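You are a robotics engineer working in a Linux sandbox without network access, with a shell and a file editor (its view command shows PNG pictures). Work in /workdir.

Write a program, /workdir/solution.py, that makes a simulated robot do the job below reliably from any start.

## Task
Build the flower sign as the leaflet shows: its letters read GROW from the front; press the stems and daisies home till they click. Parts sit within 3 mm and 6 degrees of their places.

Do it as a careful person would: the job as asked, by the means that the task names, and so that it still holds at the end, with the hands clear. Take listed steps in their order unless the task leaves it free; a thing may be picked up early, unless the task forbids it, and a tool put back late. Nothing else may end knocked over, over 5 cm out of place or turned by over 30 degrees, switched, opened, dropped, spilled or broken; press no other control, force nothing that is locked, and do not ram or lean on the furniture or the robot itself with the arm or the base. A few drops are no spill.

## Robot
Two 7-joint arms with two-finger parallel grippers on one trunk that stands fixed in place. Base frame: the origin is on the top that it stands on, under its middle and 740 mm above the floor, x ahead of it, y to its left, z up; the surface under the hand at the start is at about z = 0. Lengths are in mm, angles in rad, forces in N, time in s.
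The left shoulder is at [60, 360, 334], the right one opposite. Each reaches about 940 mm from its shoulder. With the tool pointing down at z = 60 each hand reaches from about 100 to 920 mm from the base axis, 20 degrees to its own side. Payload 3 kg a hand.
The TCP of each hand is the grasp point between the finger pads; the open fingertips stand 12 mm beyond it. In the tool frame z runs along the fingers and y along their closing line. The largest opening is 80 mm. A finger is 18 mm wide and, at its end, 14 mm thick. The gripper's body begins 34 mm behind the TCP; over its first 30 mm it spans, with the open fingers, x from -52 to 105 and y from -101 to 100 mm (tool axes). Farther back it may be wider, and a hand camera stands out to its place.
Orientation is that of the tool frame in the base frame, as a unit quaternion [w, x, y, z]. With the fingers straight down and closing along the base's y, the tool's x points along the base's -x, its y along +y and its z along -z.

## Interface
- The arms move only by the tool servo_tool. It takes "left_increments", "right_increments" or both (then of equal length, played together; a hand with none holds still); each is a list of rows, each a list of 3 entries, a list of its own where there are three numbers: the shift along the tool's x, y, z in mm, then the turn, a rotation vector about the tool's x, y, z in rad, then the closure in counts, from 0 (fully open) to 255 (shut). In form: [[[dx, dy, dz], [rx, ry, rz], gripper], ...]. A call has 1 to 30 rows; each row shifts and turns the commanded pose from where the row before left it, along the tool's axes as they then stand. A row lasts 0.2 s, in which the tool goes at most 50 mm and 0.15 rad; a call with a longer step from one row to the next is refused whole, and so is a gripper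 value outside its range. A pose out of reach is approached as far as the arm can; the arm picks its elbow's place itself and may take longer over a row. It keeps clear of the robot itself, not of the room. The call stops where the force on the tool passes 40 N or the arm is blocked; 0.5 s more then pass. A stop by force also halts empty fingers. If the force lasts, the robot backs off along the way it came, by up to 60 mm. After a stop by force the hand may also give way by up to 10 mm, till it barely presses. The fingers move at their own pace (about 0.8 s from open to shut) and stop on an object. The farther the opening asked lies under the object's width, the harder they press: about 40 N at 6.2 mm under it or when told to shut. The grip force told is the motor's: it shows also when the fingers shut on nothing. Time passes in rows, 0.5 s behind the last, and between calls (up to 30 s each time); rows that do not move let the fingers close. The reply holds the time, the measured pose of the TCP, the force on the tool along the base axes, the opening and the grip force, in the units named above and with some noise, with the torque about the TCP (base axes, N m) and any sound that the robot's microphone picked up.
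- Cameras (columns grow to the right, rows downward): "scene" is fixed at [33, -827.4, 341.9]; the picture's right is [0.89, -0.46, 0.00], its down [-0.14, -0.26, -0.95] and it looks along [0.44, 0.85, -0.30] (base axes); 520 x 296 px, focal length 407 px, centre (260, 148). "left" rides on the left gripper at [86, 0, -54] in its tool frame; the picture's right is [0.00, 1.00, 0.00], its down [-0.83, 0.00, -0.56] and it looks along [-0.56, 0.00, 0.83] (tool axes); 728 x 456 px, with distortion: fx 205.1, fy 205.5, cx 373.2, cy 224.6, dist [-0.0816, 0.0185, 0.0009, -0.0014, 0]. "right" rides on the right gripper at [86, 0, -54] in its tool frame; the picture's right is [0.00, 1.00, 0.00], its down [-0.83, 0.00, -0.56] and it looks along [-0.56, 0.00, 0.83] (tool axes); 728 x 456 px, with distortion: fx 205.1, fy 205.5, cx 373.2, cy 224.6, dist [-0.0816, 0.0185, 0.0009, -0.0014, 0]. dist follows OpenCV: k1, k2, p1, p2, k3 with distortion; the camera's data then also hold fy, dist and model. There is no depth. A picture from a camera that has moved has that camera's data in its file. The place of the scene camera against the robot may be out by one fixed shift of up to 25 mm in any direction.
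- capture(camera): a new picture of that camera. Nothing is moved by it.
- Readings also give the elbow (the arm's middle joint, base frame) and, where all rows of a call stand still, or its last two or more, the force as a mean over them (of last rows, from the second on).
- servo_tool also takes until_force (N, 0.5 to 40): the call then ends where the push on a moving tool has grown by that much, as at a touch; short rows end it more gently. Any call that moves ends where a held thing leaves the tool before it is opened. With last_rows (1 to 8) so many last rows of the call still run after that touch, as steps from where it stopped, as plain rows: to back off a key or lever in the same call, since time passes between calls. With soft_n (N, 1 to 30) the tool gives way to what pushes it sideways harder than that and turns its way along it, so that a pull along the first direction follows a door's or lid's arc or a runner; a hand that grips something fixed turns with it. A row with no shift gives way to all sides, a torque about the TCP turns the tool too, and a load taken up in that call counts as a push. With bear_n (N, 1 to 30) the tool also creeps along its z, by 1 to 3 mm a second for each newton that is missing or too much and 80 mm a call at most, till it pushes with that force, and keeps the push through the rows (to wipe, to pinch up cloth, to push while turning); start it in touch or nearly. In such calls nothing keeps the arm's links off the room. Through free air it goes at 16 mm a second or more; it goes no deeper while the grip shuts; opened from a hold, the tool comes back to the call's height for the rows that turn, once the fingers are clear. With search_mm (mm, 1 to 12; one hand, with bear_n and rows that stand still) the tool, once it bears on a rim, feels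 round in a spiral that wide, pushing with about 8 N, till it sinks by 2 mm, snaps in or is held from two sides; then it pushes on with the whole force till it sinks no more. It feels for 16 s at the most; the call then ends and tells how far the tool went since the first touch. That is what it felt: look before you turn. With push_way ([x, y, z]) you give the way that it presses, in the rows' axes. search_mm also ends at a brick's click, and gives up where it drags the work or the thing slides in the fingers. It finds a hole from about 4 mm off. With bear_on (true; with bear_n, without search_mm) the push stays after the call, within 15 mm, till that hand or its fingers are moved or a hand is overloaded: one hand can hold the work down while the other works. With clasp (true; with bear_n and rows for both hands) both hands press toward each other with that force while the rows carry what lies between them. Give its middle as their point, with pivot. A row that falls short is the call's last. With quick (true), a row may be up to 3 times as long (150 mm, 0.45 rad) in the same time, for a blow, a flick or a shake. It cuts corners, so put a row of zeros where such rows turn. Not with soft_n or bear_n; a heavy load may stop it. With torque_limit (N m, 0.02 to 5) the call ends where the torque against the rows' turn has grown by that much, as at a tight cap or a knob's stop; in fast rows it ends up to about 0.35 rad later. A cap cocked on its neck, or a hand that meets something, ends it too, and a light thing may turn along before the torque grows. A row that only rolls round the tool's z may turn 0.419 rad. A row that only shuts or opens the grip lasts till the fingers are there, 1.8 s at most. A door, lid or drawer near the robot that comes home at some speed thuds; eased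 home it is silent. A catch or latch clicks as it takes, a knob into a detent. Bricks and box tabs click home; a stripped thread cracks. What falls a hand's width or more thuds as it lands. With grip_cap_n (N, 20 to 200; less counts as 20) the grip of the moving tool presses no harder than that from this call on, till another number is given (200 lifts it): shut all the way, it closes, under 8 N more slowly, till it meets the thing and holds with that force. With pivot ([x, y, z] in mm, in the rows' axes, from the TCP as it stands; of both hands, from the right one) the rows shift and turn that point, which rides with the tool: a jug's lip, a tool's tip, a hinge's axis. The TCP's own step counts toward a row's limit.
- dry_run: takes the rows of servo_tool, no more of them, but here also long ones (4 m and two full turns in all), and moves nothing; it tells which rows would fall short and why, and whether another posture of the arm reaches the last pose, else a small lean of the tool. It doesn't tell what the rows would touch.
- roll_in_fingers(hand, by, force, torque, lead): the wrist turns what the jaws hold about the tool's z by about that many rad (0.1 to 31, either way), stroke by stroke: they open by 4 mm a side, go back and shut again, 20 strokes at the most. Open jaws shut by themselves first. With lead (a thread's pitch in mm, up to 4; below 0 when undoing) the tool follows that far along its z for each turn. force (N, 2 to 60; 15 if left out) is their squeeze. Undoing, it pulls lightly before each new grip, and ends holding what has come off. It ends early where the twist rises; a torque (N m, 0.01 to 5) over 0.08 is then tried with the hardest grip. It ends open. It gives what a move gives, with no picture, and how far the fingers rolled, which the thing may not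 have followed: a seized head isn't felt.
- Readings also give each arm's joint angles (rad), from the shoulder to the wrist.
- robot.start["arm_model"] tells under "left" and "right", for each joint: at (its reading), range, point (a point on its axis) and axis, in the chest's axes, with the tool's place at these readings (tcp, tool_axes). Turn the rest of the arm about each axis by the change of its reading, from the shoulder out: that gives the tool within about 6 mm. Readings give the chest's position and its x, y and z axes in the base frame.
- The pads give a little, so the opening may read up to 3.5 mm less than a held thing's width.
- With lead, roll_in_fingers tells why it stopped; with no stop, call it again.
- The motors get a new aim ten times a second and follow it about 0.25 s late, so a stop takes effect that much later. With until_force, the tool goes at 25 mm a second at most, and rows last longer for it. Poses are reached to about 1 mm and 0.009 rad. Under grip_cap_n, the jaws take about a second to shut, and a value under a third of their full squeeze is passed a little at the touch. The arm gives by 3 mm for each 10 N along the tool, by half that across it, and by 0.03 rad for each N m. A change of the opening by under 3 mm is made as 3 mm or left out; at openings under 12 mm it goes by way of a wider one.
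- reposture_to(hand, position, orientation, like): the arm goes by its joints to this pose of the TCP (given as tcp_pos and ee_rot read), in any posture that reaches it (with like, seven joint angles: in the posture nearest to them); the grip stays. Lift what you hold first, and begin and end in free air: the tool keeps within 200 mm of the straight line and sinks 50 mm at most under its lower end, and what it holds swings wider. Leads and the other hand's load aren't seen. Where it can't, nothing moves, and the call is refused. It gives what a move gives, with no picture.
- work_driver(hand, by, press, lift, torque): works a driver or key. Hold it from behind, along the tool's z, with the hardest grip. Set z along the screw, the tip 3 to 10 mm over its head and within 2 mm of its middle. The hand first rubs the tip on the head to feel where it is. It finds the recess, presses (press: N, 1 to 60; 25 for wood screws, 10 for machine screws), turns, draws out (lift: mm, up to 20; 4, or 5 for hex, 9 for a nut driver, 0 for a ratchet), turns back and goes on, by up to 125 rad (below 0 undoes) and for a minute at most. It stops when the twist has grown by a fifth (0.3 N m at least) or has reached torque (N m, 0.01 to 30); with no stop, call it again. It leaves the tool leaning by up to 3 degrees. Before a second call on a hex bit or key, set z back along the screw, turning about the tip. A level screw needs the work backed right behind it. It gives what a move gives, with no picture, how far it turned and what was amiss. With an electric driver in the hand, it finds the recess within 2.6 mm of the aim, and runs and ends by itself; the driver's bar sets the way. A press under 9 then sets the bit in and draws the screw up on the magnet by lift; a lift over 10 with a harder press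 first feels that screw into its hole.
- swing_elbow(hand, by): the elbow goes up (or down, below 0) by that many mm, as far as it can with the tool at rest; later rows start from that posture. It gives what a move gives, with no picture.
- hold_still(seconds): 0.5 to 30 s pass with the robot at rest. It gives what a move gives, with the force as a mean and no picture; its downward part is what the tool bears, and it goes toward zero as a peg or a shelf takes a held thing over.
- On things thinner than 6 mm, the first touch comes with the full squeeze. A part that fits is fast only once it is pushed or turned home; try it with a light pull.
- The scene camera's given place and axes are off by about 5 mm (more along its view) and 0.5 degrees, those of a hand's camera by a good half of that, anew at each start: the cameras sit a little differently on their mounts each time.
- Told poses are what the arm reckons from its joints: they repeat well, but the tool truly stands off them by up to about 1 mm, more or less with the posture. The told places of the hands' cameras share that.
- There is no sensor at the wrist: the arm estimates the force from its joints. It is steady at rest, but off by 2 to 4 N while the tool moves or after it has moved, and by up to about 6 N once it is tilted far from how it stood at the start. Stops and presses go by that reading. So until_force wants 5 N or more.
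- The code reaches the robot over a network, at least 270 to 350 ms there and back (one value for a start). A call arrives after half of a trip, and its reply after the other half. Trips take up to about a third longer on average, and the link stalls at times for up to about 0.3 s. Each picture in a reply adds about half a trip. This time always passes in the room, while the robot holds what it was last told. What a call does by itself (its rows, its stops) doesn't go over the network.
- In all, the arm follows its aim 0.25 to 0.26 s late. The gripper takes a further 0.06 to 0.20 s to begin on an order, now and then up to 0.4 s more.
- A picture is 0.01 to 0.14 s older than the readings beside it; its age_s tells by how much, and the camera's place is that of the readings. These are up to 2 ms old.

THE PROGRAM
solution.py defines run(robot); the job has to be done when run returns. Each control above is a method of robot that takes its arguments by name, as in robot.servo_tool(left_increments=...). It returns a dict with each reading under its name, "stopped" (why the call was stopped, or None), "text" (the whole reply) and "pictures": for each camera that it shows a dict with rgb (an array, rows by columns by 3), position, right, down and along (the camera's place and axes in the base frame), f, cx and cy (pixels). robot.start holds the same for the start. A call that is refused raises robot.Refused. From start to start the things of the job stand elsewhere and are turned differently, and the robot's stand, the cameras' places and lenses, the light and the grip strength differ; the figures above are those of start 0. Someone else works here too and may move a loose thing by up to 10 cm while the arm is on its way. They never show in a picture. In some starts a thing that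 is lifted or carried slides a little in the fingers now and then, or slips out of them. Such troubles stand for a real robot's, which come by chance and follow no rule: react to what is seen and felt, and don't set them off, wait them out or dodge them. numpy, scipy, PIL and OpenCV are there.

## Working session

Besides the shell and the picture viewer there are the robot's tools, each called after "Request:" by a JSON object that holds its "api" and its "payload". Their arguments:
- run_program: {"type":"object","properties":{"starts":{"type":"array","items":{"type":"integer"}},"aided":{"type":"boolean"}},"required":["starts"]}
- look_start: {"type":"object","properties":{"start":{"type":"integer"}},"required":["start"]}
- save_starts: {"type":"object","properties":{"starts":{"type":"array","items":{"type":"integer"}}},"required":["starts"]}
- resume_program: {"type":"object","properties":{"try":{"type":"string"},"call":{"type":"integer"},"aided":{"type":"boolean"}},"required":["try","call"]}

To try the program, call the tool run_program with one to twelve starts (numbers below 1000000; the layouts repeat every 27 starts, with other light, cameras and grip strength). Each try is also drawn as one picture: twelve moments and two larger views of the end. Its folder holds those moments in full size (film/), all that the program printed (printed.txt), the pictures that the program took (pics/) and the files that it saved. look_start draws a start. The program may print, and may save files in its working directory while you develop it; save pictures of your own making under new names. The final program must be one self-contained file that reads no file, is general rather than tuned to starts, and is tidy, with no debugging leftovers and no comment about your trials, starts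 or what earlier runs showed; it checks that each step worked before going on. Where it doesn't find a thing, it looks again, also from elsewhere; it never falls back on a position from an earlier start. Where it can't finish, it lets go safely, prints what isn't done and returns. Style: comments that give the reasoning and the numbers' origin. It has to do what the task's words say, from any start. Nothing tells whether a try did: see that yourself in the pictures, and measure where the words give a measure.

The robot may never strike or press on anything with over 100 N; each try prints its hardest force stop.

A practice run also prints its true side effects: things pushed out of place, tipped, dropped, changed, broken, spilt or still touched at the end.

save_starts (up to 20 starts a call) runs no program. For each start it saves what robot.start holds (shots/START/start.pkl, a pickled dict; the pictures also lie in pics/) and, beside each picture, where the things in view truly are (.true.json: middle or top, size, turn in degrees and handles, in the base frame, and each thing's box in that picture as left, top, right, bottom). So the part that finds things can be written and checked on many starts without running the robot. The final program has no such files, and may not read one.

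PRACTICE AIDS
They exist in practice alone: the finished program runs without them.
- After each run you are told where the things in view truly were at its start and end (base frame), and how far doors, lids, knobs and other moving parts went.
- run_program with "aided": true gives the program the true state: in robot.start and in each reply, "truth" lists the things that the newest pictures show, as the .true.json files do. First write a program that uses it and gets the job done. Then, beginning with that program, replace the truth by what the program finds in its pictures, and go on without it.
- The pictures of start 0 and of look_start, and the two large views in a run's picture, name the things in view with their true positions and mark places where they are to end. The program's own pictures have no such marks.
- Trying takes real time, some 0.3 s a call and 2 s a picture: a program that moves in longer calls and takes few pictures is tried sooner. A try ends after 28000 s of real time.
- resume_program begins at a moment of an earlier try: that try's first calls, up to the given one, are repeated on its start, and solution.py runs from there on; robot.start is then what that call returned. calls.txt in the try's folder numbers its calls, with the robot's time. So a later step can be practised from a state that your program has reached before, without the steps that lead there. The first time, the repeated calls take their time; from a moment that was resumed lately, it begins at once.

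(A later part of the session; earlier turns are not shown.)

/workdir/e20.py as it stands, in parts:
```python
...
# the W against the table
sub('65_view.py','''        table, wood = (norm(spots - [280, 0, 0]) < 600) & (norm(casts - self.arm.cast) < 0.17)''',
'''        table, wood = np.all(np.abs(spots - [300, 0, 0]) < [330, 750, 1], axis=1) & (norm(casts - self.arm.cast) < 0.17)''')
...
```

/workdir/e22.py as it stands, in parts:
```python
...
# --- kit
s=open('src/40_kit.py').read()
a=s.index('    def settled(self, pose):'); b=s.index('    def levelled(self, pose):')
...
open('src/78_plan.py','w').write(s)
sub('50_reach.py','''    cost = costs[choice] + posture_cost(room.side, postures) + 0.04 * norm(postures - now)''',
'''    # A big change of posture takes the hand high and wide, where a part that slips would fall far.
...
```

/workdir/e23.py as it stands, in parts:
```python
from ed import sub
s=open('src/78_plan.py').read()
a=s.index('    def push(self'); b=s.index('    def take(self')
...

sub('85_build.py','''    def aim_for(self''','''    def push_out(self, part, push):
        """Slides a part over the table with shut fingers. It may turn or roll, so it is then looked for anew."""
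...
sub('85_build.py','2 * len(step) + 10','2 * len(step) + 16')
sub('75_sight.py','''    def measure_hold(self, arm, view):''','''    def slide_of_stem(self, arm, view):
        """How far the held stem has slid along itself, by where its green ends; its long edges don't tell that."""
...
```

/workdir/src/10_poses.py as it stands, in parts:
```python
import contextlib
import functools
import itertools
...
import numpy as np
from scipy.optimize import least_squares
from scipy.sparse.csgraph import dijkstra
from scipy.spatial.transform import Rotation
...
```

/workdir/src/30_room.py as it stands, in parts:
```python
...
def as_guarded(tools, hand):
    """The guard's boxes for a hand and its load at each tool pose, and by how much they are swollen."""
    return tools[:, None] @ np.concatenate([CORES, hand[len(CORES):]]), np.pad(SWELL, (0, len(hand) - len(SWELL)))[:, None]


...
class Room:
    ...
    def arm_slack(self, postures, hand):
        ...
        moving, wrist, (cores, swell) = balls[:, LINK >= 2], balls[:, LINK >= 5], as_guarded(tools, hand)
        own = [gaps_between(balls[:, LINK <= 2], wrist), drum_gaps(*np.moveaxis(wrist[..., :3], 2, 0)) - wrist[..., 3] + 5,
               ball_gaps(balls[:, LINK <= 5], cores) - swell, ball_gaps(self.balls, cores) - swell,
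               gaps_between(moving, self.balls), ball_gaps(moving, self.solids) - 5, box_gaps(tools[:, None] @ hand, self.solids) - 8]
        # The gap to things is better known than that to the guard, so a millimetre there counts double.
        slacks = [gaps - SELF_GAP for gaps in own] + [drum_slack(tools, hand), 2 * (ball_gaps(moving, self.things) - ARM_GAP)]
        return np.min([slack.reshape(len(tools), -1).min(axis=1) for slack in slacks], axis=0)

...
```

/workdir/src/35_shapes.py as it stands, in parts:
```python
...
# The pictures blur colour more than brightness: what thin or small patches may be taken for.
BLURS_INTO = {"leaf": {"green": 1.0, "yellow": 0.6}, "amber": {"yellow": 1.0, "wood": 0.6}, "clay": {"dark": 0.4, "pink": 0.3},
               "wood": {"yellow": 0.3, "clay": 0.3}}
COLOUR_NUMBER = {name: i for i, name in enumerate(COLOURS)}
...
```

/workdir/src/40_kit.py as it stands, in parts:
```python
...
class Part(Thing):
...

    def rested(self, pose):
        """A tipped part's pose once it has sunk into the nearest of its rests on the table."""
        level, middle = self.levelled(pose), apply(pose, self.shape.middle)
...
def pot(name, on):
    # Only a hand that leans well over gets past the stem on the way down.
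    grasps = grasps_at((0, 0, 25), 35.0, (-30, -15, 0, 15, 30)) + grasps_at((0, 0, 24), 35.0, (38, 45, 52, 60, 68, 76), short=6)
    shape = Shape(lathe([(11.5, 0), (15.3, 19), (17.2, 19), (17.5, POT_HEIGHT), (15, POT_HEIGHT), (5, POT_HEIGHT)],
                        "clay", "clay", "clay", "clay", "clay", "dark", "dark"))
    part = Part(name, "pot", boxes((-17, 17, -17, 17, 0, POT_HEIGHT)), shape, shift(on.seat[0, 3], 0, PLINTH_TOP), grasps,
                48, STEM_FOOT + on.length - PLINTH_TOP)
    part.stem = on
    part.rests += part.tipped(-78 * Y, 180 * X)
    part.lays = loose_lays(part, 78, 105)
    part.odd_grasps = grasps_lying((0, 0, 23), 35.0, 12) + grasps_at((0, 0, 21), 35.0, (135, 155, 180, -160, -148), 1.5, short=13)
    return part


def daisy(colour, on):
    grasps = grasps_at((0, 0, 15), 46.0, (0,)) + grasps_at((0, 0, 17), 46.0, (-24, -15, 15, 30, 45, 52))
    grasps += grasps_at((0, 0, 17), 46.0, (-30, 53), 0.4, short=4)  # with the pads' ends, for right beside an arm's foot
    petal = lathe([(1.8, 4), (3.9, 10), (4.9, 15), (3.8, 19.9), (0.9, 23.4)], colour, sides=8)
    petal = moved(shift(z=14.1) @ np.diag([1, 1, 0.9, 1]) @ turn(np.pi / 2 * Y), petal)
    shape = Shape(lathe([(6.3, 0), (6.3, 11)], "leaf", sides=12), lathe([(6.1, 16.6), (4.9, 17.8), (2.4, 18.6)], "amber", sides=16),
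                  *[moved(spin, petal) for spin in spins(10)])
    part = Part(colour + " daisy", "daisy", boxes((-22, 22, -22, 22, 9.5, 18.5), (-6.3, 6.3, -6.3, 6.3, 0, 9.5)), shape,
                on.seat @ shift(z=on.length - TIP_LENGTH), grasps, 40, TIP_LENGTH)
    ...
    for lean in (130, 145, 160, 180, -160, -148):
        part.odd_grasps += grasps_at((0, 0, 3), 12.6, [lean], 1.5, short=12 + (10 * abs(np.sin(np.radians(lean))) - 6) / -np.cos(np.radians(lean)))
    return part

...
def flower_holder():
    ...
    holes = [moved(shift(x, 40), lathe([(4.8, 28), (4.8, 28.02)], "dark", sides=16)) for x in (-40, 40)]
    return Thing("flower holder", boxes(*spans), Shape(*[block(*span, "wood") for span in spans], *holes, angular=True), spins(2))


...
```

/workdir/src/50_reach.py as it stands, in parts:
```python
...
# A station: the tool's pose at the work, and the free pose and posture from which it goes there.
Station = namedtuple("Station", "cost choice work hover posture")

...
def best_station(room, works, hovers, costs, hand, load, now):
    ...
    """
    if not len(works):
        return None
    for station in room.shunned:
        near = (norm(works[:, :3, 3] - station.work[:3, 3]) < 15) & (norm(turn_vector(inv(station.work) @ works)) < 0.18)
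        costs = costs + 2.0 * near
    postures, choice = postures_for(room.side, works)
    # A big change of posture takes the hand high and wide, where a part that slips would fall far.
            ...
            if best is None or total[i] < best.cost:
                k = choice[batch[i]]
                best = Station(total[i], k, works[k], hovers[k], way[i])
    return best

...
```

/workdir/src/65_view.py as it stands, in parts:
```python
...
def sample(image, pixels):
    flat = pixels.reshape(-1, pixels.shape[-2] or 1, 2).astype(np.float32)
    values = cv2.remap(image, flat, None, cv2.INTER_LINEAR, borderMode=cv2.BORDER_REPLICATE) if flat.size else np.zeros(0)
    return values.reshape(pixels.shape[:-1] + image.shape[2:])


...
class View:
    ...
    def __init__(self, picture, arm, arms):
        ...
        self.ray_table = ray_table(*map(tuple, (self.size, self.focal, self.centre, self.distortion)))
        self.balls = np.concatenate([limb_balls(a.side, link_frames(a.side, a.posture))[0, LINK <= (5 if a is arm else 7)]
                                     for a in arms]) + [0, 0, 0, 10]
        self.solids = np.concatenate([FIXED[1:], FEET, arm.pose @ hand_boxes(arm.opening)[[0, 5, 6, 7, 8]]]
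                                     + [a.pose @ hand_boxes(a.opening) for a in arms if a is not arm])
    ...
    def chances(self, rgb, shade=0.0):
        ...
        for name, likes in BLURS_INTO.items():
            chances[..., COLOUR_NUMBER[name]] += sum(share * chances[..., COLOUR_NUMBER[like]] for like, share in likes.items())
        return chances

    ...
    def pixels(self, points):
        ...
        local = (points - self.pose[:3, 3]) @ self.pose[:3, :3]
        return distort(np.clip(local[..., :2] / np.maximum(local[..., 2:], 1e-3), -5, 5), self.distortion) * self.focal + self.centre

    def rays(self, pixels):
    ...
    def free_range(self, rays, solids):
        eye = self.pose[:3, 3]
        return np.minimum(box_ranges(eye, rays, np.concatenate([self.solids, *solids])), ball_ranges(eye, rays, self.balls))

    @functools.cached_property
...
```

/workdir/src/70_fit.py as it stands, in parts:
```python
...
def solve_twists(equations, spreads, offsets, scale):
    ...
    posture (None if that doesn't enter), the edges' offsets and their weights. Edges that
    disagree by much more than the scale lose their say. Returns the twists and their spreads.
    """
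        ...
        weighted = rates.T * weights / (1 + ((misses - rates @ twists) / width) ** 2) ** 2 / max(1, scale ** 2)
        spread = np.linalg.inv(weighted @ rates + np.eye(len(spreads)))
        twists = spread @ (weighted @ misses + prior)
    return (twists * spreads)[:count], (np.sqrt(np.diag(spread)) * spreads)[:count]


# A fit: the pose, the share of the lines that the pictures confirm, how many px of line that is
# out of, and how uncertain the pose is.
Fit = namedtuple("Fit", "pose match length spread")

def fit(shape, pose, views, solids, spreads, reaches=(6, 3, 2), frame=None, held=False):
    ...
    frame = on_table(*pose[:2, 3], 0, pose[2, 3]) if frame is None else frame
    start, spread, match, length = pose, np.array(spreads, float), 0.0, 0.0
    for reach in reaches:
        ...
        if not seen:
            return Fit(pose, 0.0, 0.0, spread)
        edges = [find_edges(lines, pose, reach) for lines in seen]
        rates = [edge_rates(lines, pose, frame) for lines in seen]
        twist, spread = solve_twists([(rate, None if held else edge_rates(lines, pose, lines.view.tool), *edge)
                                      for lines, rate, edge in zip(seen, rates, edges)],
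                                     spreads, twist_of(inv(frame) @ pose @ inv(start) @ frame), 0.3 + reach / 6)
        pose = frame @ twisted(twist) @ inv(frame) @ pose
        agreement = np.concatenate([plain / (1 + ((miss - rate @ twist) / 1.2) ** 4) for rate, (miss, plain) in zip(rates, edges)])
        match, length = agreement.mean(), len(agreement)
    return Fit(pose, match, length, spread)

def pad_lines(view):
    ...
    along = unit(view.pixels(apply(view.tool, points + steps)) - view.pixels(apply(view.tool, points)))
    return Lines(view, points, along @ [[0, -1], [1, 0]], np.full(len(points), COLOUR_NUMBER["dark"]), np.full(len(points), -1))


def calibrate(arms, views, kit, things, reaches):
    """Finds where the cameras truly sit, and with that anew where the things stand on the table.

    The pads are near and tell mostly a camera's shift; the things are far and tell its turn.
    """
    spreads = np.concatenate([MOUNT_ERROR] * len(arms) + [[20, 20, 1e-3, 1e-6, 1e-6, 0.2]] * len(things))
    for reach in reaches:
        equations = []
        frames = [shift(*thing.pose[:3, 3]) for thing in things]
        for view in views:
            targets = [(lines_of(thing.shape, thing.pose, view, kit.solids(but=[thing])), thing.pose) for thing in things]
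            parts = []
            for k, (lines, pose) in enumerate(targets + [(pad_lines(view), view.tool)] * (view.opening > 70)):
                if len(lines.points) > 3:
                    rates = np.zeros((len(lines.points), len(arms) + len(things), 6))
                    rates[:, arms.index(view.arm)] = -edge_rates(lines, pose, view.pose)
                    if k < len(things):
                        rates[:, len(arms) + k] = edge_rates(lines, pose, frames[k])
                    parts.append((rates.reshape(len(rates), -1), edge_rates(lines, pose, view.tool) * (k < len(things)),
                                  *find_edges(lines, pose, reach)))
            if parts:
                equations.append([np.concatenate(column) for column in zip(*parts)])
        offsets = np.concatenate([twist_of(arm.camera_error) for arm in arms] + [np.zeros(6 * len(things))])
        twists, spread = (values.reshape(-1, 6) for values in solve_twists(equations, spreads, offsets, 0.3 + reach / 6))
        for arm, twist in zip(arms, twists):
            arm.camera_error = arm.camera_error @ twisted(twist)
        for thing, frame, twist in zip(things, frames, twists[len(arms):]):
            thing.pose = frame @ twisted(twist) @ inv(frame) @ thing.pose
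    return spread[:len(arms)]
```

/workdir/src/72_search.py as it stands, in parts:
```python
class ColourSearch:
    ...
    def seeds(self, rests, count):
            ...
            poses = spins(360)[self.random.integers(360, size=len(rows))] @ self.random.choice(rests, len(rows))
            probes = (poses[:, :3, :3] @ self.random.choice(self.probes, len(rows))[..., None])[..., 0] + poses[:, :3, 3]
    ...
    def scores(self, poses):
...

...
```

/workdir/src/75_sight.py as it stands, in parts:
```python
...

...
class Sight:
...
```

```bash
cd /workdir && cat > e30.py <<'EOF'
from ed import sub
# ---- head
sub('10_poses.py','import contextlib\n','''"""Builds the GROW flower sign in the leaflet's order: letters, stems, pots, daisies.

The hands' cameras survey the table, and models of the kit are fitted to the pictures' edges. For
each part an arm and a grasp are chosen that work both where it stands and at its seat. It is
measured in the fingers, felt into its hole, pressed home and then looked at. Whatever is not seen
or felt as it should be is a setback: the things are looked for anew and the step is taken up again.
"""

import contextlib
''')
sub('10_poses.py','from scipy.optimize import least_squares\n','')
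# ---- room
sub('30_room.py','''    return tools[:, None] @ np.concatenate([CORES, hand[len(CORES):]]), np.pad(SWELL, (0, len(hand) - len(SWELL)))[:, None]
''','''    swell = np.pad(SWELL, (0, len(hand) - len(SWELL)))
    return tools[:, None] @ np.concatenate([CORES, hand[len(CORES):]]), swell[:, None]
''')
sub('30_room.py','''        own = [gaps_between(balls[:, LINK <= 2], wrist), drum_gaps(*np.moveaxis(wrist[..., :3], 2, 0)) - wrist[..., 3] + 5,
               ball_gaps(balls[:, LINK <= 5], cores) - swell, ball_gaps(self.balls, cores) - swell,
               gaps_between(moving, self.balls), ball_gaps(moving, self.solids) - 5, box_gaps(tools[:, None] @ hand, self.solids) - 8]
        # The gap to things is better known than that to the guard, so a millimetre there counts double.
        slacks = [gaps - SELF_GAP for gaps in own] + [drum_slack(tools, hand), 2 * (ball_gaps(moving, self.things) - ARM_GAP)]
''','''        own = [gaps_between(balls[:, LINK <= 2], wrist), ball_gaps(balls[:, LINK <= 5], cores) - swell,
               drum_gaps(*np.moveaxis(wrist[..., :3], 2, 0)) - wrist[..., 3] + 5]
        other = [gaps_between(moving, self.balls), ball_gaps(self.balls, cores) - swell,
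                 ball_gaps(moving, self.solids) - 5, box_gaps(tools[:, None] @ hand, self.solids) - 8]
        slacks = [gaps - SELF_GAP for gaps in own + other] + [drum_slack(tools, hand)]
        # The gap to things is better known than that to the guard, so a millimetre there counts double.
        slacks += [2 * (ball_gaps(moving, self.things) - ARM_GAP)]
''')
sub('35_shapes.py','''BLURS_INTO = {"leaf": {"green": 1.0, "yellow": 0.6}, "amber": {"yellow": 1.0, "wood": 0.6}, "clay": {"dark": 0.4, "pink": 0.3},
               "wood": {"yellow": 0.3, "clay": 0.3}}''','''BLURS_INTO = {"leaf": {"green": 1.0, "yellow": 0.6}, "amber": {"yellow": 1.0, "wood": 0.6},
              "clay": {"dark": 0.4, "pink": 0.3}, "wood": {"yellow": 0.3, "clay": 0.3}}''')
# ---- kit
sub('40_kit.py','''    grasps = grasps_at((0, 0, 25), 35.0, (-30, -15, 0, 15, 30)) + grasps_at((0, 0, 24), 35.0, (38, 45, 52, 60, 68, 76), short=6)
''','''    grasps = grasps_at((0, 0, 25), 35.0, (-30, -15, 0, 15, 30))
    grasps += grasps_at((0, 0, 24), 35.0, (38, 45, 52, 60, 68, 76), short=6)
''')
sub('40_kit.py','''    part = Part(name, "pot", boxes((-17, 17, -17, 17, 0, POT_HEIGHT)), shape, shift(on.seat[0, 3], 0, PLINTH_TOP), grasps,
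                48, STEM_FOOT + on.length - PLINTH_TOP)
''','''    part = Part(name, "pot", boxes((-17, 17, -17, 17, 0, POT_HEIGHT)), shape, shift(on.seat[0, 3], 0, PLINTH_TOP),
                grasps, 48, STEM_FOOT + on.length - PLINTH_TOP)
''')
sub('40_kit.py','''    part.odd_grasps = grasps_lying((0, 0, 23), 35.0, 12) + grasps_at((0, 0, 21), 35.0, (135, 155, 180, -160, -148), 1.5, short=13)
''','''    part.odd_grasps = grasps_lying((0, 0, 23), 35.0, 12)
    part.odd_grasps += grasps_at((0, 0, 21), 35.0, (135, 155, 180, -160, -148), 1.5, short=13)
''')
sub('40_kit.py','''    grasps += grasps_at((0, 0, 17), 46.0, (-30, 53), 0.4, short=4)  # with the pads' ends, for right beside an arm's foot
''','''    grasps += grasps_at((0, 0, 17), 46.0, (-30, 53), 0.4, short=4)  # with the pads' ends, for beside an arm's foot
''')
sub('40_kit.py','''    shape = Shape(lathe([(6.3, 0), (6.3, 11)], "leaf", sides=12), lathe([(6.1, 16.6), (4.9, 17.8), (2.4, 18.6)], "amber", sides=16),
                  *[moved(spin, petal) for spin in spins(10)])
''','''    cup = lathe([(6.3, 0), (6.3, 11)], "leaf", sides=12)
    heart = lathe([(6.1, 16.6), (4.9, 17.8), (2.4, 18.6)], "amber", sides=16)
    shape = Shape(cup, heart, *[moved(spin, petal) for spin in spins(10)])
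''')
sub('40_kit.py','''        part.odd_grasps += grasps_at((0, 0, 3), 12.6, [lean], 1.5, short=12 + (10 * abs(np.sin(np.radians(lean))) - 6) / -np.cos(np.radians(lean)))
''','''        short = 12 + (10 * abs(np.sin(np.radians(lean))) - 6) / -np.cos(np.radians(lean))
        part.odd_grasps += grasps_at((0, 0, 3), 12.6, [lean], 1.5, short=short)
''')
sub('40_kit.py','''    return Thing("flower holder", boxes(*spans), Shape(*[block(*span, "wood") for span in spans], *holes, angular=True), spins(2))
''','''    shape = Shape(*[block(*span, "wood") for span in spans], *holes, angular=True)
    return Thing("flower holder", boxes(*spans), shape, spins(2))
''')
# ---- reach
sub('50_reach.py','"cost choice work hover posture"','"cost work hover posture"')
sub('50_reach.py','''                k = choice[batch[i]]
                best = Station(total[i], k, works[k], hovers[k], way[i])
''','''                best = Station(total[i], works[choice[batch[i]]], hovers[choice[batch[i]]], way[i])
''')
sub('50_reach.py','''        near = (norm(works[:, :3, 3] - station.work[:3, 3]) < 15) & (norm(turn_vector(inv(station.work) @ works)) < 0.18)
        costs = costs + 2.0 * near
''','''        near = norm(works[:, :3, 3] - station.work[:3, 3]) < 15
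        costs = costs + 2.0 * near * (norm(turn_vector(inv(station.work) @ works)) < 0.18)
''')
# ---- view
sub('65_view.py','''    values = cv2.remap(image, flat, None, cv2.INTER_LINEAR, borderMode=cv2.BORDER_REPLICATE) if flat.size else np.zeros(0)
    return values.reshape(pixels.shape[:-1] + image.shape[2:])
''','''    values = cv2.remap(image, flat, None, cv2.INTER_LINEAR, borderMode=cv2.BORDER_REPLICATE) if flat.size else flat
    return values.reshape(pixels.shape[:-1] + image.shape[2:])
''')
sub('65_view.py','''        self.balls = np.concatenate([limb_balls(a.side, link_frames(a.side, a.posture))[0, LINK <= (5 if a is arm else 7)]
                                     for a in arms]) + [0, 0, 0, 10]
''','''        limbs = [limb_balls(a.side, link_frames(a.side, a.posture))[0, LINK <= (5 if a is arm else 7)] for a in arms]
        self.balls = np.concatenate(limbs) + [0, 0, 0, 10]
''')
sub('65_view.py','''            chances[..., COLOUR_NUMBER[name]] += sum(share * chances[..., COLOUR_NUMBER[like]] for like, share in likes.items())
''','''            for like, share in likes.items():
                chances[..., COLOUR_NUMBER[name]] += share * chances[..., COLOUR_NUMBER[like]]
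''')
sub('65_view.py','''        return distort(np.clip(local[..., :2] / np.maximum(local[..., 2:], 1e-3), -5, 5), self.distortion) * self.focal + self.centre
''','''        flat = np.clip(local[..., :2] / np.maximum(local[..., 2:], 1e-3), -5, 5)
        return distort(flat, self.distortion) * self.focal + self.centre
''')
sub('65_view.py','''        eye = self.pose[:3, 3]
        return np.minimum(box_ranges(eye, rays, np.concatenate([self.solids, *solids])), ball_ranges(eye, rays, self.balls))
''','''        eye, solids = self.pose[:3, 3], np.concatenate([self.solids, *solids])
        return np.minimum(box_ranges(eye, rays, solids), ball_ranges(eye, rays, self.balls))
''')
# ---- fit
sub('70_fit.py','lose their say. Returns the twists and their spreads.','lose their say.')
sub('70_fit.py','''        spread = np.linalg.inv(weighted @ rates + np.eye(len(spreads)))
        twists = spread @ (weighted @ misses + prior)
    return (twists * spreads)[:count], (np.sqrt(np.diag(spread)) * spreads)[:count]
''','''        twists = np.linalg.solve(weighted @ rates + np.eye(len(spreads)), weighted @ misses + prior)
    return (twists * spreads)[:count]
''')
sub('70_fit.py','''# A fit: the pose, the share of the lines that the pictures confirm, how many px of line that is
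# out of, and how uncertain the pose is.
Fit = namedtuple("Fit", "pose match length spread")''','''# A fit: the pose, the share of the lines that the pictures confirm, and how many px of line that is out of.
Fit = namedtuple("Fit", "pose match length")''')
sub('70_fit.py','start, spread, match, length = pose, np.array(spreads, float), 0.0, 0.0','start, match, length = pose, 0.0, 0')
sub('70_fit.py','return Fit(pose, 0.0, 0.0, spread)','return Fit(pose, 0.0, 0)')
sub('70_fit.py','''        twist, spread = solve_twists([(rate, None if held else edge_rates(lines, pose, lines.view.tool), *edge)
                                      for lines, rate, edge in zip(seen, rates, edges)],
                                     spreads, twist_of(inv(frame) @ pose @ inv(start) @ frame), 0.3 + reach / 6)
''','''        equations = [(rate, None if held else edge_rates(lines, pose, lines.view.tool), *edge)
                     for lines, rate, edge in zip(seen, rates, edges)]
        twist = solve_twists(equations, spreads, twist_of(inv(frame) @ pose @ inv(start) @ frame), 0.3 + reach / 6)
''')
sub('70_fit.py','''        agreement = np.concatenate([plain / (1 + ((miss - rate @ twist) / 1.2) ** 4) for rate, (miss, plain) in zip(rates, edges)])
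''','''        agreement = np.concatenate([plain / (1 + ((miss - rate @ twist) / 1.2) ** 4)
                                    for rate, (miss, plain) in zip(rates, edges)])
''')
sub('70_fit.py','return Fit(pose, match, length, spread)','return Fit(pose, match, length)')
sub('70_fit.py','''    return Lines(view, points, along @ [[0, -1], [1, 0]], np.full(len(points), COLOUR_NUMBER["dark"]), np.full(len(points), -1))
''','''    behind, ahead = np.full((len(points), 2), (COLOUR_NUMBER["dark"], -1)).T
    return Lines(view, points, along @ [[0, -1], [1, 0]], behind, ahead)
''')
sub('70_fit.py','''def calibrate(arms, views, kit, things, reaches):
    """Finds where the cameras truly sit, and with that anew where the things stand on the table.

    The pads are near and tell mostly a camera's shift; the things are far and tell its turn.
    """
    spreads = np.concatenate([MOUNT_ERROR] * len(arms) + [[20, 20, 1e-3, 1e-6, 1e-6, 0.2]] * len(things))
    for reach in reaches:
        equations = []
        frames = [shift(*thing.pose[:3, 3]) for thing in things]
        for view in views:
            targets = [(lines_of(thing.shape, thing.pose, view, kit.solids(but=[thing])), thing.pose) for thing in things]
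            parts = []
            for k, (lines, pose) in enumerate(targets + [(pad_lines(view), view.tool)] * (view.opening > 70)):
                if len(lines.points) > 3:
                    rates = np.zeros((len(lines.points), len(arms) + len(things), 6))
                    rates[:, arms.index(view.arm)] = -edge_rates(lines, pose, view.pose)
                    if k < len(things):
                        rates[:, len(arms) + k] = edge_rates(lines, pose, frames[k])
                    parts.append((rates.reshape(len(rates), -1), edge_rates(lines, pose, view.tool) * (k < len(things)),
                                  *find_edges(lines, pose, reach)))
            if parts:
                equations.append([np.concatenate(column) for column in zip(*parts)])
        offsets = np.concatenate([twist_of(arm.camera_error) for arm in arms] + [np.zeros(6 * len(things))])
        twists, spread = (values.reshape(-1, 6) for values in solve_twists(equations, spreads, offsets, 0.3 + reach / 6))
        for arm, twist in zip(arms, twists):
            arm.camera_error = arm.camera_error @ twisted(twist)
        for thing, frame, twist in zip(things, frames, twists[len(arms):]):
            thing.pose = frame @ twisted(twist) @ inv(frame) @ thing.pose
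    return spread[:len(arms)]
''','''def calibrate(arms, views, thing, solids):
    """Finds where the cameras truly sit, and with that anew where the thing stands on the table.

    The pads are near and tell mostly a camera's shift; the thing is far and tells its turn.
    """
    spreads = np.concatenate([MOUNT_ERROR] * len(arms) + [[20, 20, 1e-3, 1e-6, 1e-6, 0.2]])
    for reach in (16, 10, 6, 3, 2, 2):
        equations, frame = [], shift(*thing.pose[:3, 3])
        for view in views:
            targets = [(lines_of(thing.shape, thing.pose, view, solids), thing.pose, True)]
            targets += [(pad_lines(view), view.tool, False)] * (view.opening > 70)
            parts = []
            for lines, pose, is_thing in targets:
                if len(lines.points) > 3:
                    rates = np.zeros((len(lines.points), len(arms) + 1, 6))
                    rates[:, arms.index(view.arm)] = -edge_rates(lines, pose, view.pose)
                    rates[:, -1] = is_thing * edge_rates(lines, pose, frame)
                    parts.append((rates.reshape(len(rates), -1), is_thing * edge_rates(lines, pose, view.tool),
                                  *find_edges(lines, pose, reach)))
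            if parts:
                equations.append([np.concatenate(values) for values in zip(*parts)])
        offsets = np.concatenate([twist_of(arm.camera_error) for arm in arms] + [np.zeros(6)])
        twists = solve_twists(equations, spreads, offsets, 0.3 + reach / 6).reshape(-1, 6)
        for arm, twist in zip(arms, twists):
            arm.camera_error = arm.camera_error @ twisted(twist)
        thing.pose = frame @ twisted(twists[-1]) @ inv(frame) @ thing.pose
''')
sub('75_sight.py','calibrate(self.arms, views, self.kit, [plinth], (16, 10, 6, 3, 2, 2))','calibrate(self.arms, views, plinth, self.solids(plinth))')
# ---- search
sub('72_search.py','''            probes = (poses[:, :3, :3] @ self.random.choice(self.probes, len(rows))[..., None])[..., 0] + poses[:, :3, 3]
''','''            probes = dot(poses[:, :3, :3], self.random.choice(self.probes, len(rows))[:, None]) + poses[:, :3, 3]
''')
sub('72_search.py','''            total += np.sum(weights * sample(evidence, pixels) * view.frames(pixels) * (far < sample(ranges, pixels) + 3), axis=1)
''','''            shown = view.frames(pixels) & (far < sample(ranges, pixels) + 3)
            total += np.sum(weights * sample(evidence, pixels) * shown, axis=1)
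''')
sub('72_search.py','''        for keep, step in ((4 * count, 0.2), (4 * count, 0.12), (2 * count, 0.08), (2 * count, 0.05), (count, 0.03), (count, 0.02)):
            poses = self.distinct(poses, self.scores(poses), keep) if len(poses) else poses
''','''        for times, step in ((4, 0.2), (4, 0.12), (2, 0.08), (2, 0.05), (1, 0.03), (1, 0.02)):
            poses = self.distinct(poses, self.scores(poses), times * count) if len(poses) else poses
''')
# ---- sight
sub('75_sight.py','NOTHING = Fit(None, 0.0, 0, None)','NOTHING = Fit(None, 0.0, 0)')
sub('75_sight.py','"""The shapes that tell a thing, each with what may hide it. Where little shows of the plinth, its parts help."""','"""The shapes that tell a thing, each with what may hide it. The plinth is also told by its parts."""')
sub('75_sight.py','''                found = found._replace(match=found.match * min(1, found.length / ENOUGH_LINE) * (0.88 if spreads is ANYHOW else 1))
''','''                trust = min(1, found.length / ENOUGH_LINE) * (0.88 if spreads is ANYHOW else 1)
                found = found._replace(match=trust * found.match)
''')
sub('75_sight.py','''                    best = best_of([best, best_from(search.jostled([best.pose] * (6 // len(thing.twins)), freedom, step), spreads)])
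''','''                    around = search.jostled([best.pose] * (6 // len(thing.twins)), freedom, step)
                    best = best_of([best, best_from(around, spreads)])
''')
sub('75_sight.py','''        hints = {kit.letter_holder: (kit.letters, 75), kit.flower_holder: (kit.stems, 75), kit.letters[3]: (kit.letters, 150)}
''','''        hints = {kit.letter_holder: (kit.letters, 75), kit.flower_holder: (kit.stems, 75),
                 kit.letters[3]: (kit.letters, 150)}
''')
sub('75_sight.py','  # it may not have moved, or have slipped home','  # it may have stayed, or slipped home')
sub('75_sight.py','''            return kept_unless_beaten(*(self.fit(thing, thing.pose, views, spreads, NEAR_REACHES) for spreads in (UNMOVED, NUDGED)))
''','''            return kept_unless_beaten(self.fit(thing, thing.pose, views, UNMOVED, NEAR_REACHES),
                                      self.fit(thing, thing.pose, views, NUDGED, NEAR_REACHES))
''')
sub('75_sight.py','''                moved_by = norm(apply(found.pose, thing.shape.middle) - thing.middle())
                if found.length > ENOUGH_LINE and (found.match < 0.8 * FOUND or moved_by > 4 + 0.06 * thing.shape.radius):
''','''                has_moved = norm(apply(found.pose, thing.shape.middle) - thing.middle()) > 4 + 0.06 * thing.shape.radius
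                if found.length > ENOUGH_LINE and (found.match < 0.8 * FOUND or has_moved):
''')
sub('75_sight.py','''        gains = ((heights > slides) & (heights < slides + stem.length - TIP_LENGTH)) @ (green * shown * norm(np.gradient(pixels, axis=0)))
''','''        on_stem = (heights > slides) & (heights < slides + stem.length - TIP_LENGTH)
        gains = on_stem @ (green * shown * norm(np.gradient(pixels, axis=0)))
''')
sub('75_sight.py','''            return best_of(fit(part.shape, start, [view], self.solids(part), spreads + slack, NEAR_REACHES, frame, held=True)
                           for start in starts)
''','''            return best_of(fit(part.shape, start, [view], solids, spreads + slack, NEAR_REACHES, frame, held=True)
                           for start in starts)
''')
sub('75_sight.py','''        twins, slack = part.twins if part.kind == "daisy" else spins(1), HELD_SLACK.get(part.kind, 0)
''','''        twins = part.twins if part.kind == "daisy" else spins(1)
        slack, solids = HELD_SLACK.get(part.kind, 0), self.solids(part)
''')
sub('75_sight.py','''            slid = best_of([slid] + [fit_from(SLID, slide, pitch) for slide in (0, 8) for pitch in np.linspace(-1, 1, 10)])
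''','''            starts = itertools.product((0, 8), np.linspace(-1, 1, 10))
            slid = best_of([slid] + [fit_from(SLID, slide, pitch) for slide, pitch in starts])
''')
sub('75_sight.py','''        right, *turned = (self.fit(part, self.kit.plinth.pose @ part.seat @ twin, views, spreads, (6, 3, 2)) for twin in part.twins)
        return best_of([right] + [found for found in turned if part.kind != "letter" or found.match > 1.15 * right.match])
''','''        seat = self.kit.plinth.pose @ part.seat
        right, *turned = (self.fit(part, seat @ twin, views, spreads, (6, 3, 2)) for twin in part.twins)
        least = 1.15 * right.match if part.kind == "letter" else 0
        return best_of([right] + [found for found in turned if found.match > least])
''')
sub('75_sight.py','''            bare |= np.all(view.frames(pixels) & (sample(view.colour_maps[COLOUR_NUMBER["table"]], pixels) > 40), axis=1)
''','''            is_table = sample(view.colour_maps[COLOUR_NUMBER["table"]], pixels) > 40
            bare |= np.all(view.frames(pixels) & is_table, axis=1)
''')
# ---- plan
sub('78_plan.py','''            # An arm that holds a part does the looking itself: to make way it would have to lift it high.
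            costs = dislike(ways) + 4.0 * (box_ranges(point, -ways, solids) < distance) + 6.0 * (self.arms[OTHER[side]].part is not None)
''','''            costs = dislike(ways) + 4.0 * (box_ranges(point, -ways, solids) < distance)
            # An arm that holds a part does the looking itself: to make way it would have to lift it high.
            costs += 6.0 * (self.arms[OTHER[side]].part is not None)
''')
sub('78_plan.py','''        hidden = sum(box_ranges(pose[:3, 3] + (part.entry + 1) * Z, unit(eyes + way * works[:, :3, 1]), room.things) < 120
                     for way in (-20, 20)) if len(works) else 0
        costs = np.interp(gap, (WORK_GAP, 4, 10), (0.9, 0.4, 0)) + 0.8 * lean + (0.6 if part.kind == "stem" else 0.1) * hidden
        return best_station(room, works, hovers, costs, hand, load, self.arms[side].posture if came_from is None else came_from)
''','''        mouth = pose[:3, 3] + (part.entry + 1) * Z
        hidden = sum(box_ranges(mouth, unit(eyes + way * works[:, :3, 1]), room.things) < 120 for way in (-20, 20))
        costs = np.interp(gap, (WORK_GAP, 4, 10), (0.9, 0.4, 0)) + 0.8 * lean
        costs += (0.6 if part.kind == "stem" else 0.1) * hidden
        now = self.arms[side].posture if came_from is None else came_from
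        return best_station(room, works, hovers, costs, hand, load, now)
''')
sub('78_plan.py','''        hovers = aside @ works
''','''        if not len(works):
            return None
        hovers = aside @ works
''')
sub('78_plan.py','''        gaps = np.array([self.gap_on_way_down(side, part, station.work, station.hover, opening) for opening in openings_for(grasp)])
        return openings_for(grasp)[np.argmax(gaps > min(3, gaps[-1] - 0.3))]
''','''        openings = openings_for(grasp)
        gaps = np.array([self.gap_on_way_down(side, part, station.work, station.hover, width) for width in openings])
        return openings[np.argmax(gaps > min(3, gaps[-1] - 0.3))]
''')
sub('78_plan.py','''        return sorted((Option(station.cost + grasp.cost, side, grasp, station) for side, grasp, station in found if station),
                      key=lambda option: option.cost)
''','''        options = [Option(station.cost + grasp.cost, side, grasp, station) for side, grasp, station in found if station]
        return sorted(options, key=lambda option: option.cost)
''')
sub('78_plan.py','''                station = self.station(option.side, part, pose_of(spot), option.grasp, option.station and option.station.posture)
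''','''                came_from = option.station and option.station.posture
                station = self.station(option.side, part, pose_of(spot), option.grasp, came_from)
''')
sub('78_plan.py','''    def openness(self, part, points):
        """How far it is from each point to what would be in the way of a hand there, up to 160 mm."""
        solids = np.concatenate([FEET, FIXED[1:], *self.sight.solids(part)])
        return np.minimum(ball_gaps(np.array([(x, y, 70, 0) for x, y, _ in points]), solids).min(axis=0), 160)
''','''    def obstacles(self, *but):
        """All that stands on the table."""
        return np.concatenate([FEET, FIXED[1:], *self.sight.solids(*but)])

    def openness(self, part, points):
        """How far it is from each point to what would be in the way of a hand there, up to 160 mm."""
        balls = np.reshape([(x, y, 70, 0) for x, y, _ in points], (-1, 4))
        return np.minimum(ball_gaps(balls, self.obstacles(part)).min(axis=0), 160)
''')
sub('78_plan.py','''[pose_of(spot)[:3, 3] for spot in spots]) if spots else []):''','''[pose_of(spot)[:3, 3] for spot in spots])):''')
sub('78_plan.py','''np.concatenate([FEET, FIXED[1:], *self.sight.solids(part, spot.base)]))[0]''','''self.obstacles(part, spot.base))[0]''')
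sub('78_plan.py','''        return [Spot(None, place @ shift(*-apply(pose, part.shape.middle)[:2]) @ pose, 0.0) for place in chosen for pose in poses]
''','''        return [Spot(None, place @ part.centred(pose), 0.0) for place in chosen for pose in poses]
''')
sub('78_plan.py','place.pose @ spin @ shift(*-apply(lay, part.shape.middle)[:2]) @ lay)','place.pose @ spin @ part.centred(lay))')
sub('40_kit.py','''    def rested(self, pose):
''','''    def centred(self, pose):
        """The pose, shifted till the part's middle is over the origin."""
        return shift(*-apply(pose, self.shape.middle)[:2]) @ pose

    def rested(self, pose):
''')
sub('78_plan.py','''            slots += [(kit.plinth, other.seat) for other in kit.letters if {part.name, other.name} == {"G", "O"}]  # same tenon
''','''            # The G and the O have the same tenon, so each also stands in the other's slot.
            slots += [(kit.plinth, other.seat) for other in kit.letters if {part.name, other.name} == {"G", "O"}]
''')
sub('78_plan.py','''        kit = self.kit
        if part.kind == "letter":
''','''        kit, slots = self.kit, []
        if part.kind == "letter":
''')
sub('78_plan.py','''        else:
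            slots = [Spot(kit.flower_holder, shift(x, 40, HOLDER_PLATE), 20.0) for x in (-40, 40) if part.kind == "stem"]
''','''        elif part.kind == "stem":
            slots = [Spot(kit.flower_holder, shift(x, 40, HOLDER_PLATE), 20.0) for x in (-40, 40)]
''')
sub('78_plan.py','''        places = {side: self.table_spots(part, [side], spins(1), 2) for side in SIDES if any(take.side == side for take in takes)}
        pose, tries = part.pose, 0
        for lay, place, spin in itertools.product(part.lays, sum(places.values(), []), spins(6)):
''','''        sides = sorted({take.side for take in takes})
        places = [place for side in sides for place in self.table_spots(part, [side], spins(1), 2)]
        pose, tries = part.pose, 0
        for lay, place, spin in itertools.product(part.lays, places, spins(6)):
''')
sub('78_plan.py','''        hands = np.concatenate([spins(24) @ shift(z=12.2 * np.cos(lean) + 9.6 * abs(np.sin(lean))) @ turn(lean * Y) @ DOWN
                                for lean in (0, 0.25, 0.5, 0.8, -0.3)])
        for tip, side in itertools.product(tips, sorted(SIDES, key=lambda side: abs(norm(part.middle() - FOOT[side][:3, 3]) - 460))):
''','''        hands = np.concatenate([spins(24) @ shift(z=12.2 * np.cos(lean) + 9.6 * abs(np.sin(lean))) @ turn(lean * Y)
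                                for lean in (0, 0.25, 0.5, 0.8, -0.3)]) @ DOWN
        sides = sorted(SIDES, key=lambda side: abs(norm(part.middle() - FOOT[side][:3, 3]) - BEST_REACH))
        for tip, side in itertools.product(tips, sides):
''')
sub('78_plan.py','- FOOT[side][:2, 3]) - 460) ** 2','- FOOT[side][:2, 3]) - BEST_REACH) ** 2')
sub('78_plan.py','EASY = 3.3\n','EASY = 3.3\nBEST_REACH = 460.0  # mm from an arm\'s foot: half its reach, where it has the most postures\n')
sub('78_plan.py','''                works = works[(room.hand_gap(shift(*step) @ works, hand) > WORK_GAP) & (drum_slack(shift(*step) @ works, hand) > 3)]
''','''                pushed = shift(*step) @ works
                works = works[(room.hand_gap(pushed, hand) > WORK_GAP) & (drum_slack(pushed, hand) > 3)]
''')
sub('78_plan.py','''        others, middle = np.concatenate([FEET, FIXED[1:], *self.sight.solids(part)]), part.middle()
''','''        others, middle, solids = self.obstacles(part), part.middle(), part.pose @ part.solids
''')
sub('78_plan.py','''np.array([shift(*step) @ part.pose @ part.solids for step in''','''np.array([shift(*step) @ solids for step in''')
sub('78_plan.py','''        found = next(filter(None, (search(start, limit) for limit in (EASY, 4.3, 5.5, 7, 10, 100) for start in starts)), None)
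''','''        found = first_of(search(start, limit) for limit in (EASY, 4.3, 5.5, 7, 10, 100) for start in starts)
''')
sub('78_plan.py','''            raise Trouble("no way was found to bring the " + " and the ".join(part.name for part in parts) + " into place")
''','''            raise Trouble("no way was found to fit the " + " and the ".join(part.name for part in parts))
''')
sub('78_plan.py','''        found = found or next(filter(None, (self.best_to(spot, part, held) for spot in self.spots(part, [arm.side]))), None)
''','''        found = found or first_of(self.best_to(spot, part, held) for spot in self.spots(part, [arm.side]))
''')
sub('78_plan.py','''def pose_of(spot):
''','''def first_of(candidates):
    return next(filter(None, candidates), None)


def pose_of(spot):
''')
sub('85_build.py','''next(filter(None, ([part for part in step if not part.fitted] for step in steps)), None)''','''first_of([part for part in step if not part.fitted] for step in steps)''')
# ---- job
sub('80_job.py','''        slack, best = (self.planner.room(arm.side, clear_of=where).arm_slack(postures, arm.boxes()) for where in (None, point))
''','''        slack = self.planner.room(arm.side).arm_slack(postures, arm.boxes())
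        best = self.planner.room(arm.side, clear_of=point).arm_slack(postures, arm.boxes())
''')
sub('80_job.py','''            tools = np.array([on_table(*eye[:2], outward + aside, z) for aside in asides]) @ LOOKING_DOWN @ inv(arm.mount)
            station = best_station(self.planner.room(arm.side, clear_of=eye), tools, tools, np.abs(asides), arm.boxes(), NO_LOAD, arm.posture)
''','''            cameras = np.array([on_table(*eye[:2], outward + aside, z) for aside in asides]) @ LOOKING_DOWN
            room, tools = self.planner.room(arm.side, clear_of=eye), cameras @ inv(arm.mount)
            station = best_station(room, tools, tools, np.abs(asides), arm.boxes(), NO_LOAD, arm.posture)
''')
sub('80_job.py','''            if part.is_upright():
                second, best = sorted((self.sight.fit(part, part.pose @ twin, views, RESTING, NEAR_REACHES) for twin in part.twins),
                                      key=lambda found: found.match)
                if best.match > max(CLEARLY_FOUND, 1.25 * second.match):
                    break
            else:
                best = best_of(self.sight.fit(part, part.pose @ twin, views, ANYHOW, NEAR_REACHES) for twin in part.twins)
                if len(views) > 1:
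                    best = kept_unless_beaten(best, self.sight.find(part, views, part.middle(), 45))
                    break
''','''            spreads = RESTING if part.is_upright() else ANYHOW
            fits = [self.sight.fit(part, part.pose @ twin, views, spreads, NEAR_REACHES) for twin in part.twins]
            best = best_of(fits)
            if part.is_upright() and best.match > max(CLEARLY_FOUND, 1.25 * min(found.match for found in fits)):
                break
            if not part.is_upright() and len(views) > 1:
                best = kept_unless_beaten(best, self.sight.find(part, views, part.middle(), 45))
                break
''')
sub('85_build.py','''                raise Trouble(f"the fingers closed to {arm.opening:.0f} mm on the {part.name}, not to {grasp.width:.0f}")
''','''                raise Trouble(f"the grip on the {part.name} is {arm.opening:.0f} mm wide, not {grasp.width:.0f}")
''')
sub('85_build.py','''            capped = [daisy.stem for daisy in self.kit.daisies if daisy.fitted]  # mostly hidden, and proved by the daisy
''','''            capped = [daisy.stem for daisy in self.kit.daisies if daisy.fitted]  # mostly hidden; its daisy proves it
''')
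sub('85_build.py','''        self.find_again([thing for thing in self.kit.things if thing.last_pose is not None and thing.pose is None] + pending)
''','''        lost = [thing for thing in self.kit.things if thing.last_pose is not None and thing.pose is None]
        self.find_again(lost + pending)
''')
sub('85_build.py','''        holder = next((arm for arm in self.arms.values() if arm.part is not None), None)
        if holder:
            self.find_again([self.kit.plinth])
            self.put_down(holder, self.planner.new_spot(holder, toward_seat=self.misses < 2))
            return False
        self.find_again([self.kit.plinth])
''','''        self.find_again([self.kit.plinth])
        holder = first_of(arm for arm in self.arms.values() if arm.part is not None)
        if holder:
            self.put_down(holder, self.planner.new_spot(holder, toward_seat=self.misses < 2))
            return False
''')
EOF
python3 e30.py && awk 'length>120 {print FILENAME":"FNR": "$0}' src/*.py; ./build.sh; grep -n "Station(\|\.choice\b\|\.spread\b" *.py | grep -v "^sol\|^e[0-9]" | head; cat o1.txt o2.txt | cut -c1-200; cat t_plan.py; cat rp.py
```

```text
2364 solution.py
core.py:737:                best = Station(total[i], k, works[k], hovers[k], way[i])
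core.py:800:            aim = trees[0][random.integers(len(trees[0]))][-1] + random.choice([0.3, 0.8]) * random.normal(size=7)
core.py:1286:            poses = spins(360)[self.random.integers(360, size=len(rows))] @ self.random.choice(rests, len(rows))
core.py:1287:            probes = (poses[:, :3, :3] @ self.random.choice(self.probes, len(rows))[..., None])[..., 0] + poses[:, :3, 3]
p_drop.py:10:            _DROPS[group[rng.integers(len(group))].name]=(rng.choice(['lift','travel']),rng.uniform(0.2,0.7))
p_guard.py:18:            az=rng.uniform(0.2,1.4); way=np.array([np.cos(az),np.sin(az),0]); z=rng.choice([rng.uniform(12,40),rng.uniform(12,170)])
t11.py:11:        if r in(2,8): print('  %2d %s %-14s'%(i,v.arm.side[0],v.st['tag'][:14]),t*[1,1,1,1e3,1e3,1e3],f.spread*[1,1,1,1e3,1e3,1e3],'mad %.2f'%np.median(np.abs(m[pl>.3])),'range %.0f'%norm(fr[:3,3]-v.pose[:3,3]))
t47.py:8:        b.look=lambda arm:v; st=Station(0,0,v.tool,None,None); w=b.aim_for(v.arm,b.planner.seat(p),st); print(" aim",(w@v.arm.hold)[:3,3],[t["centre"] for t in v.st["truth"] if t["name"]=="long stem"])
t77.py:15:        k=rng.choice(len(part.rests)-1,p={'letter':[.4,.4,.09,.09,.02],'stem':[1],'pot':[.7,.3],'daisy':[.5,.5]}[kind])+1
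t_reach.py:30:                a=station(kit,part,side,part.pose,g,0,parks(side)[0]) if part.pose is not None else Station(0,0,0,0,0)
8 R lw-15 3.5 | O l30@ 2.2 | G l24 5.7 | W l0 0.9 | l r30 1.5 | s r30 1.1 | pl r45 3.1 | ps r45 1.8 | w r30 2.5 | p r15 1.7 49s 
9 G r0 3.2 RELAYp | G rw0 2.2 | R r45@ 2.8 | O r-12 1.5 | W l12 1.5 | l r15 0.9 | s r0 0.5 | pl r60 4.3 | ps l45 1.7 | w r0 1.2 | p r0 1.0 25s 
17 W r-15@ 2.4 | O rw-15 4.2 RELAYp | O l0 0.5 | G r0 0.7 | R r0 1.4 | s l0 0.7 | l r0 0.3 | ps r0 4.2 RELAY | ps r38 3.1 | pl l0 3.1 RELAY | pl l45 2.1 | p l0 0.9 | w r-24 1.9 58s 
18 G l0 3.9 RELAYp | G rw0 2.8 | R l24 5.4 RELAYl | R l45@ 4.6 | O l35 2.2 | W l12 1.6 | l l30 1.7 | s r0 0.1 | pl l45 2.2 | ps r38 3.2 | w l30 2.4 | p r0 0.9 48s 
19 G r-12 1.4 | R r35 2.7 | O l24 1.0 | W l12 0.7 | l r30 1.4 | s l0 0.3 | pl l45 2.9 | ps l-15 3.0 RELAY | ps l45 1.9 | w r0 1.9 | p l0 0.9 16s 
0 G r0 0.6 | R r0 0.3 | W l0 1.2 | O r0 0.8 | l r15 1.0 | s l0 0.3 | pl r45 2.6 | ps l45 2.1 | w r0 1.5 | p l0 1.1 19s 
1 W l30@ 2.5 | O l45 1.9 | R l0 2.9 | G l0 1.2 | s r0 1.0 | l l0 0.3 | ps l45 1.9 | pl r45 2.1 | p l52 3.4 | w l0 1.3 20s 
2 G l24 1.6 | R r0 0.8 | O l0 1.0 | W l0 0.4 | l r15 0.9 | s l0 0.3 | pl r45 2.8 | ps r45 2.0 | w r0 1.0 | p l0 0.8 14s 
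3 G r-12 2.6 RELAYp | G r0@ 1.4 | O l24 1.8 | W l12 1.2 | R l55 3.2 RELAYl | R r24 2.3 | l r15 1.0 | s l0 0.2 | pl r45 2.9 | ps l45 1.9 | w r0 1.1 | p r0 1.1 26s 
4 W l75@ 3.9 | O l45 2.0 | R l35 1.5 | G l0 1.8 | s l45 2.1 | l l0 0.5 | ps l52 2.3 | pl r45 1.9 | p l52 3.1 | w l0 1.4 30s 
5 W l0 1.3 | G r0 0.7 | O l12 1.4 | R r12 1.8 | s l0 0.8 | l r15 0.8 | ps r45 2.3 | pl r45 2.7 | p l0 0.9 | w l0 6.3 29s 
6 W l0 2.4 | O l24 1.6 | R l24 1.1 | G l0 1.0 | s r-15 1.6 | l l0 0.3 | ps l45 1.9 | pl r45 1.9 | p l30 2.7 | w r0 0.8 18s 
10 G r-12 1.4 | R r0 0.8 | O l12 1.2 | W l0 0.4 | l r15 1.0 | s l0 0.4 | pl l45 2.6 | ps l52 2.5 | w r0 1.2 | p l0 1.0 14s 
11 G r-12 1.4 | R r0 0.9 | O l24 1.8 | W l0 1.0 | l r45 2.0 | s l0 0.2 | pl r45 3.2 | ps r45 2.0 | w r0 0.9 | p l0 0.9 15s 
import time,glob,sys,pickle
exec(''.join(open(f).read() for f in sorted(glob.glob('src/[0-7]*.py')))+open('truthkit.py').read())
np.set_printoptions(precision=2,suppress=True,linewidth=200)
class Fake: pass
def planner(s):
    r=Fake(); r.start=pickle.load(open(f'shots/{s}/start.pkl','rb')); kit=Kit(); arms={x:Arm(r,x) for x in SIDES}
    set_truth(kit,layout_truth(s)); P=Planner(kit,arms,Sight(kit,list(arms.values())))
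    P.unseen=[]
    pts=np.array([t.pose[:2,3] for t in kit.things if t.pose is not None]+[FOOT[x][:2,3] for x in SIDES],np.float32); hull=cv2.convexHull(pts)
    G=np.array([(x,y,0) for x in range(0,641,40) for y in range(-680,641,40)],float); S=np.concatenate([FEET,FIXED[1:],*kit.solids()])
    P.bare_table=G[ball_gaps(np.pad(G,((0,0),(0,1))),S).min(axis=0)>65]
    return P
def desc(t): return 'push %.1f'%t.cost if t.grasp is SHUT else '%s%s%.0f%s %.1f'%(t.side[0],'w' if t.grasp.width>50 else '',np.degrees(np.arcsin(t.grasp.pose[2,0])),'@' if abs(t.grasp.pose[0,3])>9 else '',t.cost)
if __name__=='__main__':
  for s in map(int,sys.argv[1].split(',')):
    P=planner(s); kit=P.kit; t0=time.time(); out=[]
    for step in kit.steps:
        todo=[p for p in step if p.pose is not None]
        if not todo: continue
        try: todo=P.order(todo)
        except Trouble as e:
            out.append('**%s**'%[p.name for p in todo])
            for p in todo: p.pose=p.last_pose if p.pose is None else p.pose
        for part in todo:
            for n in range(3):
                take=P.take(part)
                if take is None: out.append('**%s**'%part.name); part.fitted=True; break
                part.pose=pose_of(take.spot); part.fitted=take.spot.is_seat
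                out.append(part.name[:1]+part.name[12:13]+' '+desc(take)+('' if part.fitted else ' RELAY'+(take.spot.base.name[0] if take.spot.base else '')))
                if part.fitted: break
    print(s,' | '.join(out),'%.0fs'%(time.time()-t0),[p.name for p in kit.things if p.pose is None] or '',flush=True)
"""offline replay of dev runs"""
import pickle,glob,time,sys,os
exec(''.join(open(f).read() for f in sorted(glob.glob('/workdir/src/[0-9]*.py'))))
np.set_printoptions(precision=2,suppress=True,linewidth=200)
class FakeRobot:
    class Refused(Exception): pass
def builder(run):
    r=FakeRobot(); r.start=pickle.load(open(f'/workdir/runs/{run}/start.pkl','rb')); b=Builder(r); b.run=run; b.planner.unseen=[]; return b
def restore(b,n,poses=True):
    st=pickle.load(open(f'/workdir/runs/{b.run}/view%03d.pkl'%n,'rb')); T={t.name:t for t in b.kit.things}
    for s,a in b.arms.items():
        for k,v in st['arms'][s].items(): setattr(a,k,v)
        a.part=a.part and T[a.part]
    if poses:
        for t in b.kit.things: t.pose=st['poses'][t.name]
        for p in b.kit.parts: p.fitted=p.name in st['fitted']
    v=View(st['pic'],b.arms[st['side']],b.sight.arms); v.st=st; v.n=n; return v
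def nviews(run): return len(glob.glob(f'/workdir/runs/{run}/view*.pkl'))
def thing(b,name): return [t for t in b.kit.things if t.name.startswith(name)][0]
def desc(t): return '%s%s%.0f%s %.1f'%(t.side[0],'w' if t.grasp.width>50 else '',np.degrees(np.arcsin(t.grasp.pose[2,0])),'@' if abs(t.grasp.pose[0,3])>9 else '',t.cost)
def sheet(ims,cols,name):
    h=max(i.shape[0] for i in ims); w=max(i.shape[1] for i in ims)
    ims=[cv2.copyMakeBorder(i,0,h-i.shape[0],0,w-i.shape[1],0) for i in ims]; ims+=[np.zeros_like(ims[0])]*(-len(ims)%cols)
    cv2.imwrite('/workdir/v/'+name+'.png',np.vstack([np.hstack(ims[i:i+cols]) for i in range(0,len(ims),cols)]))
def draw(view,L=(),crop=None,zoom=1):
    im=view.rgb[:,:,::-1].astype(np.uint8); x0,y0,x1,y1=crop or (0,0,728,456)
    im=cv2.resize(im[y0:y1,x0:x1],None,fx=zoom,fy=zoom,interpolation=cv2.INTER_CUBIC)
    for px,col in L:
        for u in px: cv2.circle(im,(int(((u[0]-x0+.5)*zoom-.5)*8),int(((u[1]-y0+.5)*zoom-.5)*8)),5,col,-1,cv2.LINE_AA,3)
    return im
def around(view,pt,half):
    c=view.pixels(np.array(pt)[None])[0]; x=int(np.clip(c[0]-half,0,728-2*half)); y=int(np.clip(c[1]-half,0,456-2*half)); return x,y,x+2*half,y+2*half
def overlay(v,shape,pose,solids,half=60,zoom=4,reach=3,crop=None):
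    l=lines_of(shape,pose,v,solids); L=[]
    if len(l.points):
        px=v.pixels(apply(pose,l.points)); m,pl=find_edges(l,pose,reach); q=px+m[:,None]*l.across
        L=[(px,(0,255,0)),(q[pl>.25],(0,0,255)),(q[pl<=.25],(255,255,0))]
    return draw(v,L,crop or around(v,apply(pose,shape.middle),half),zoom)
```

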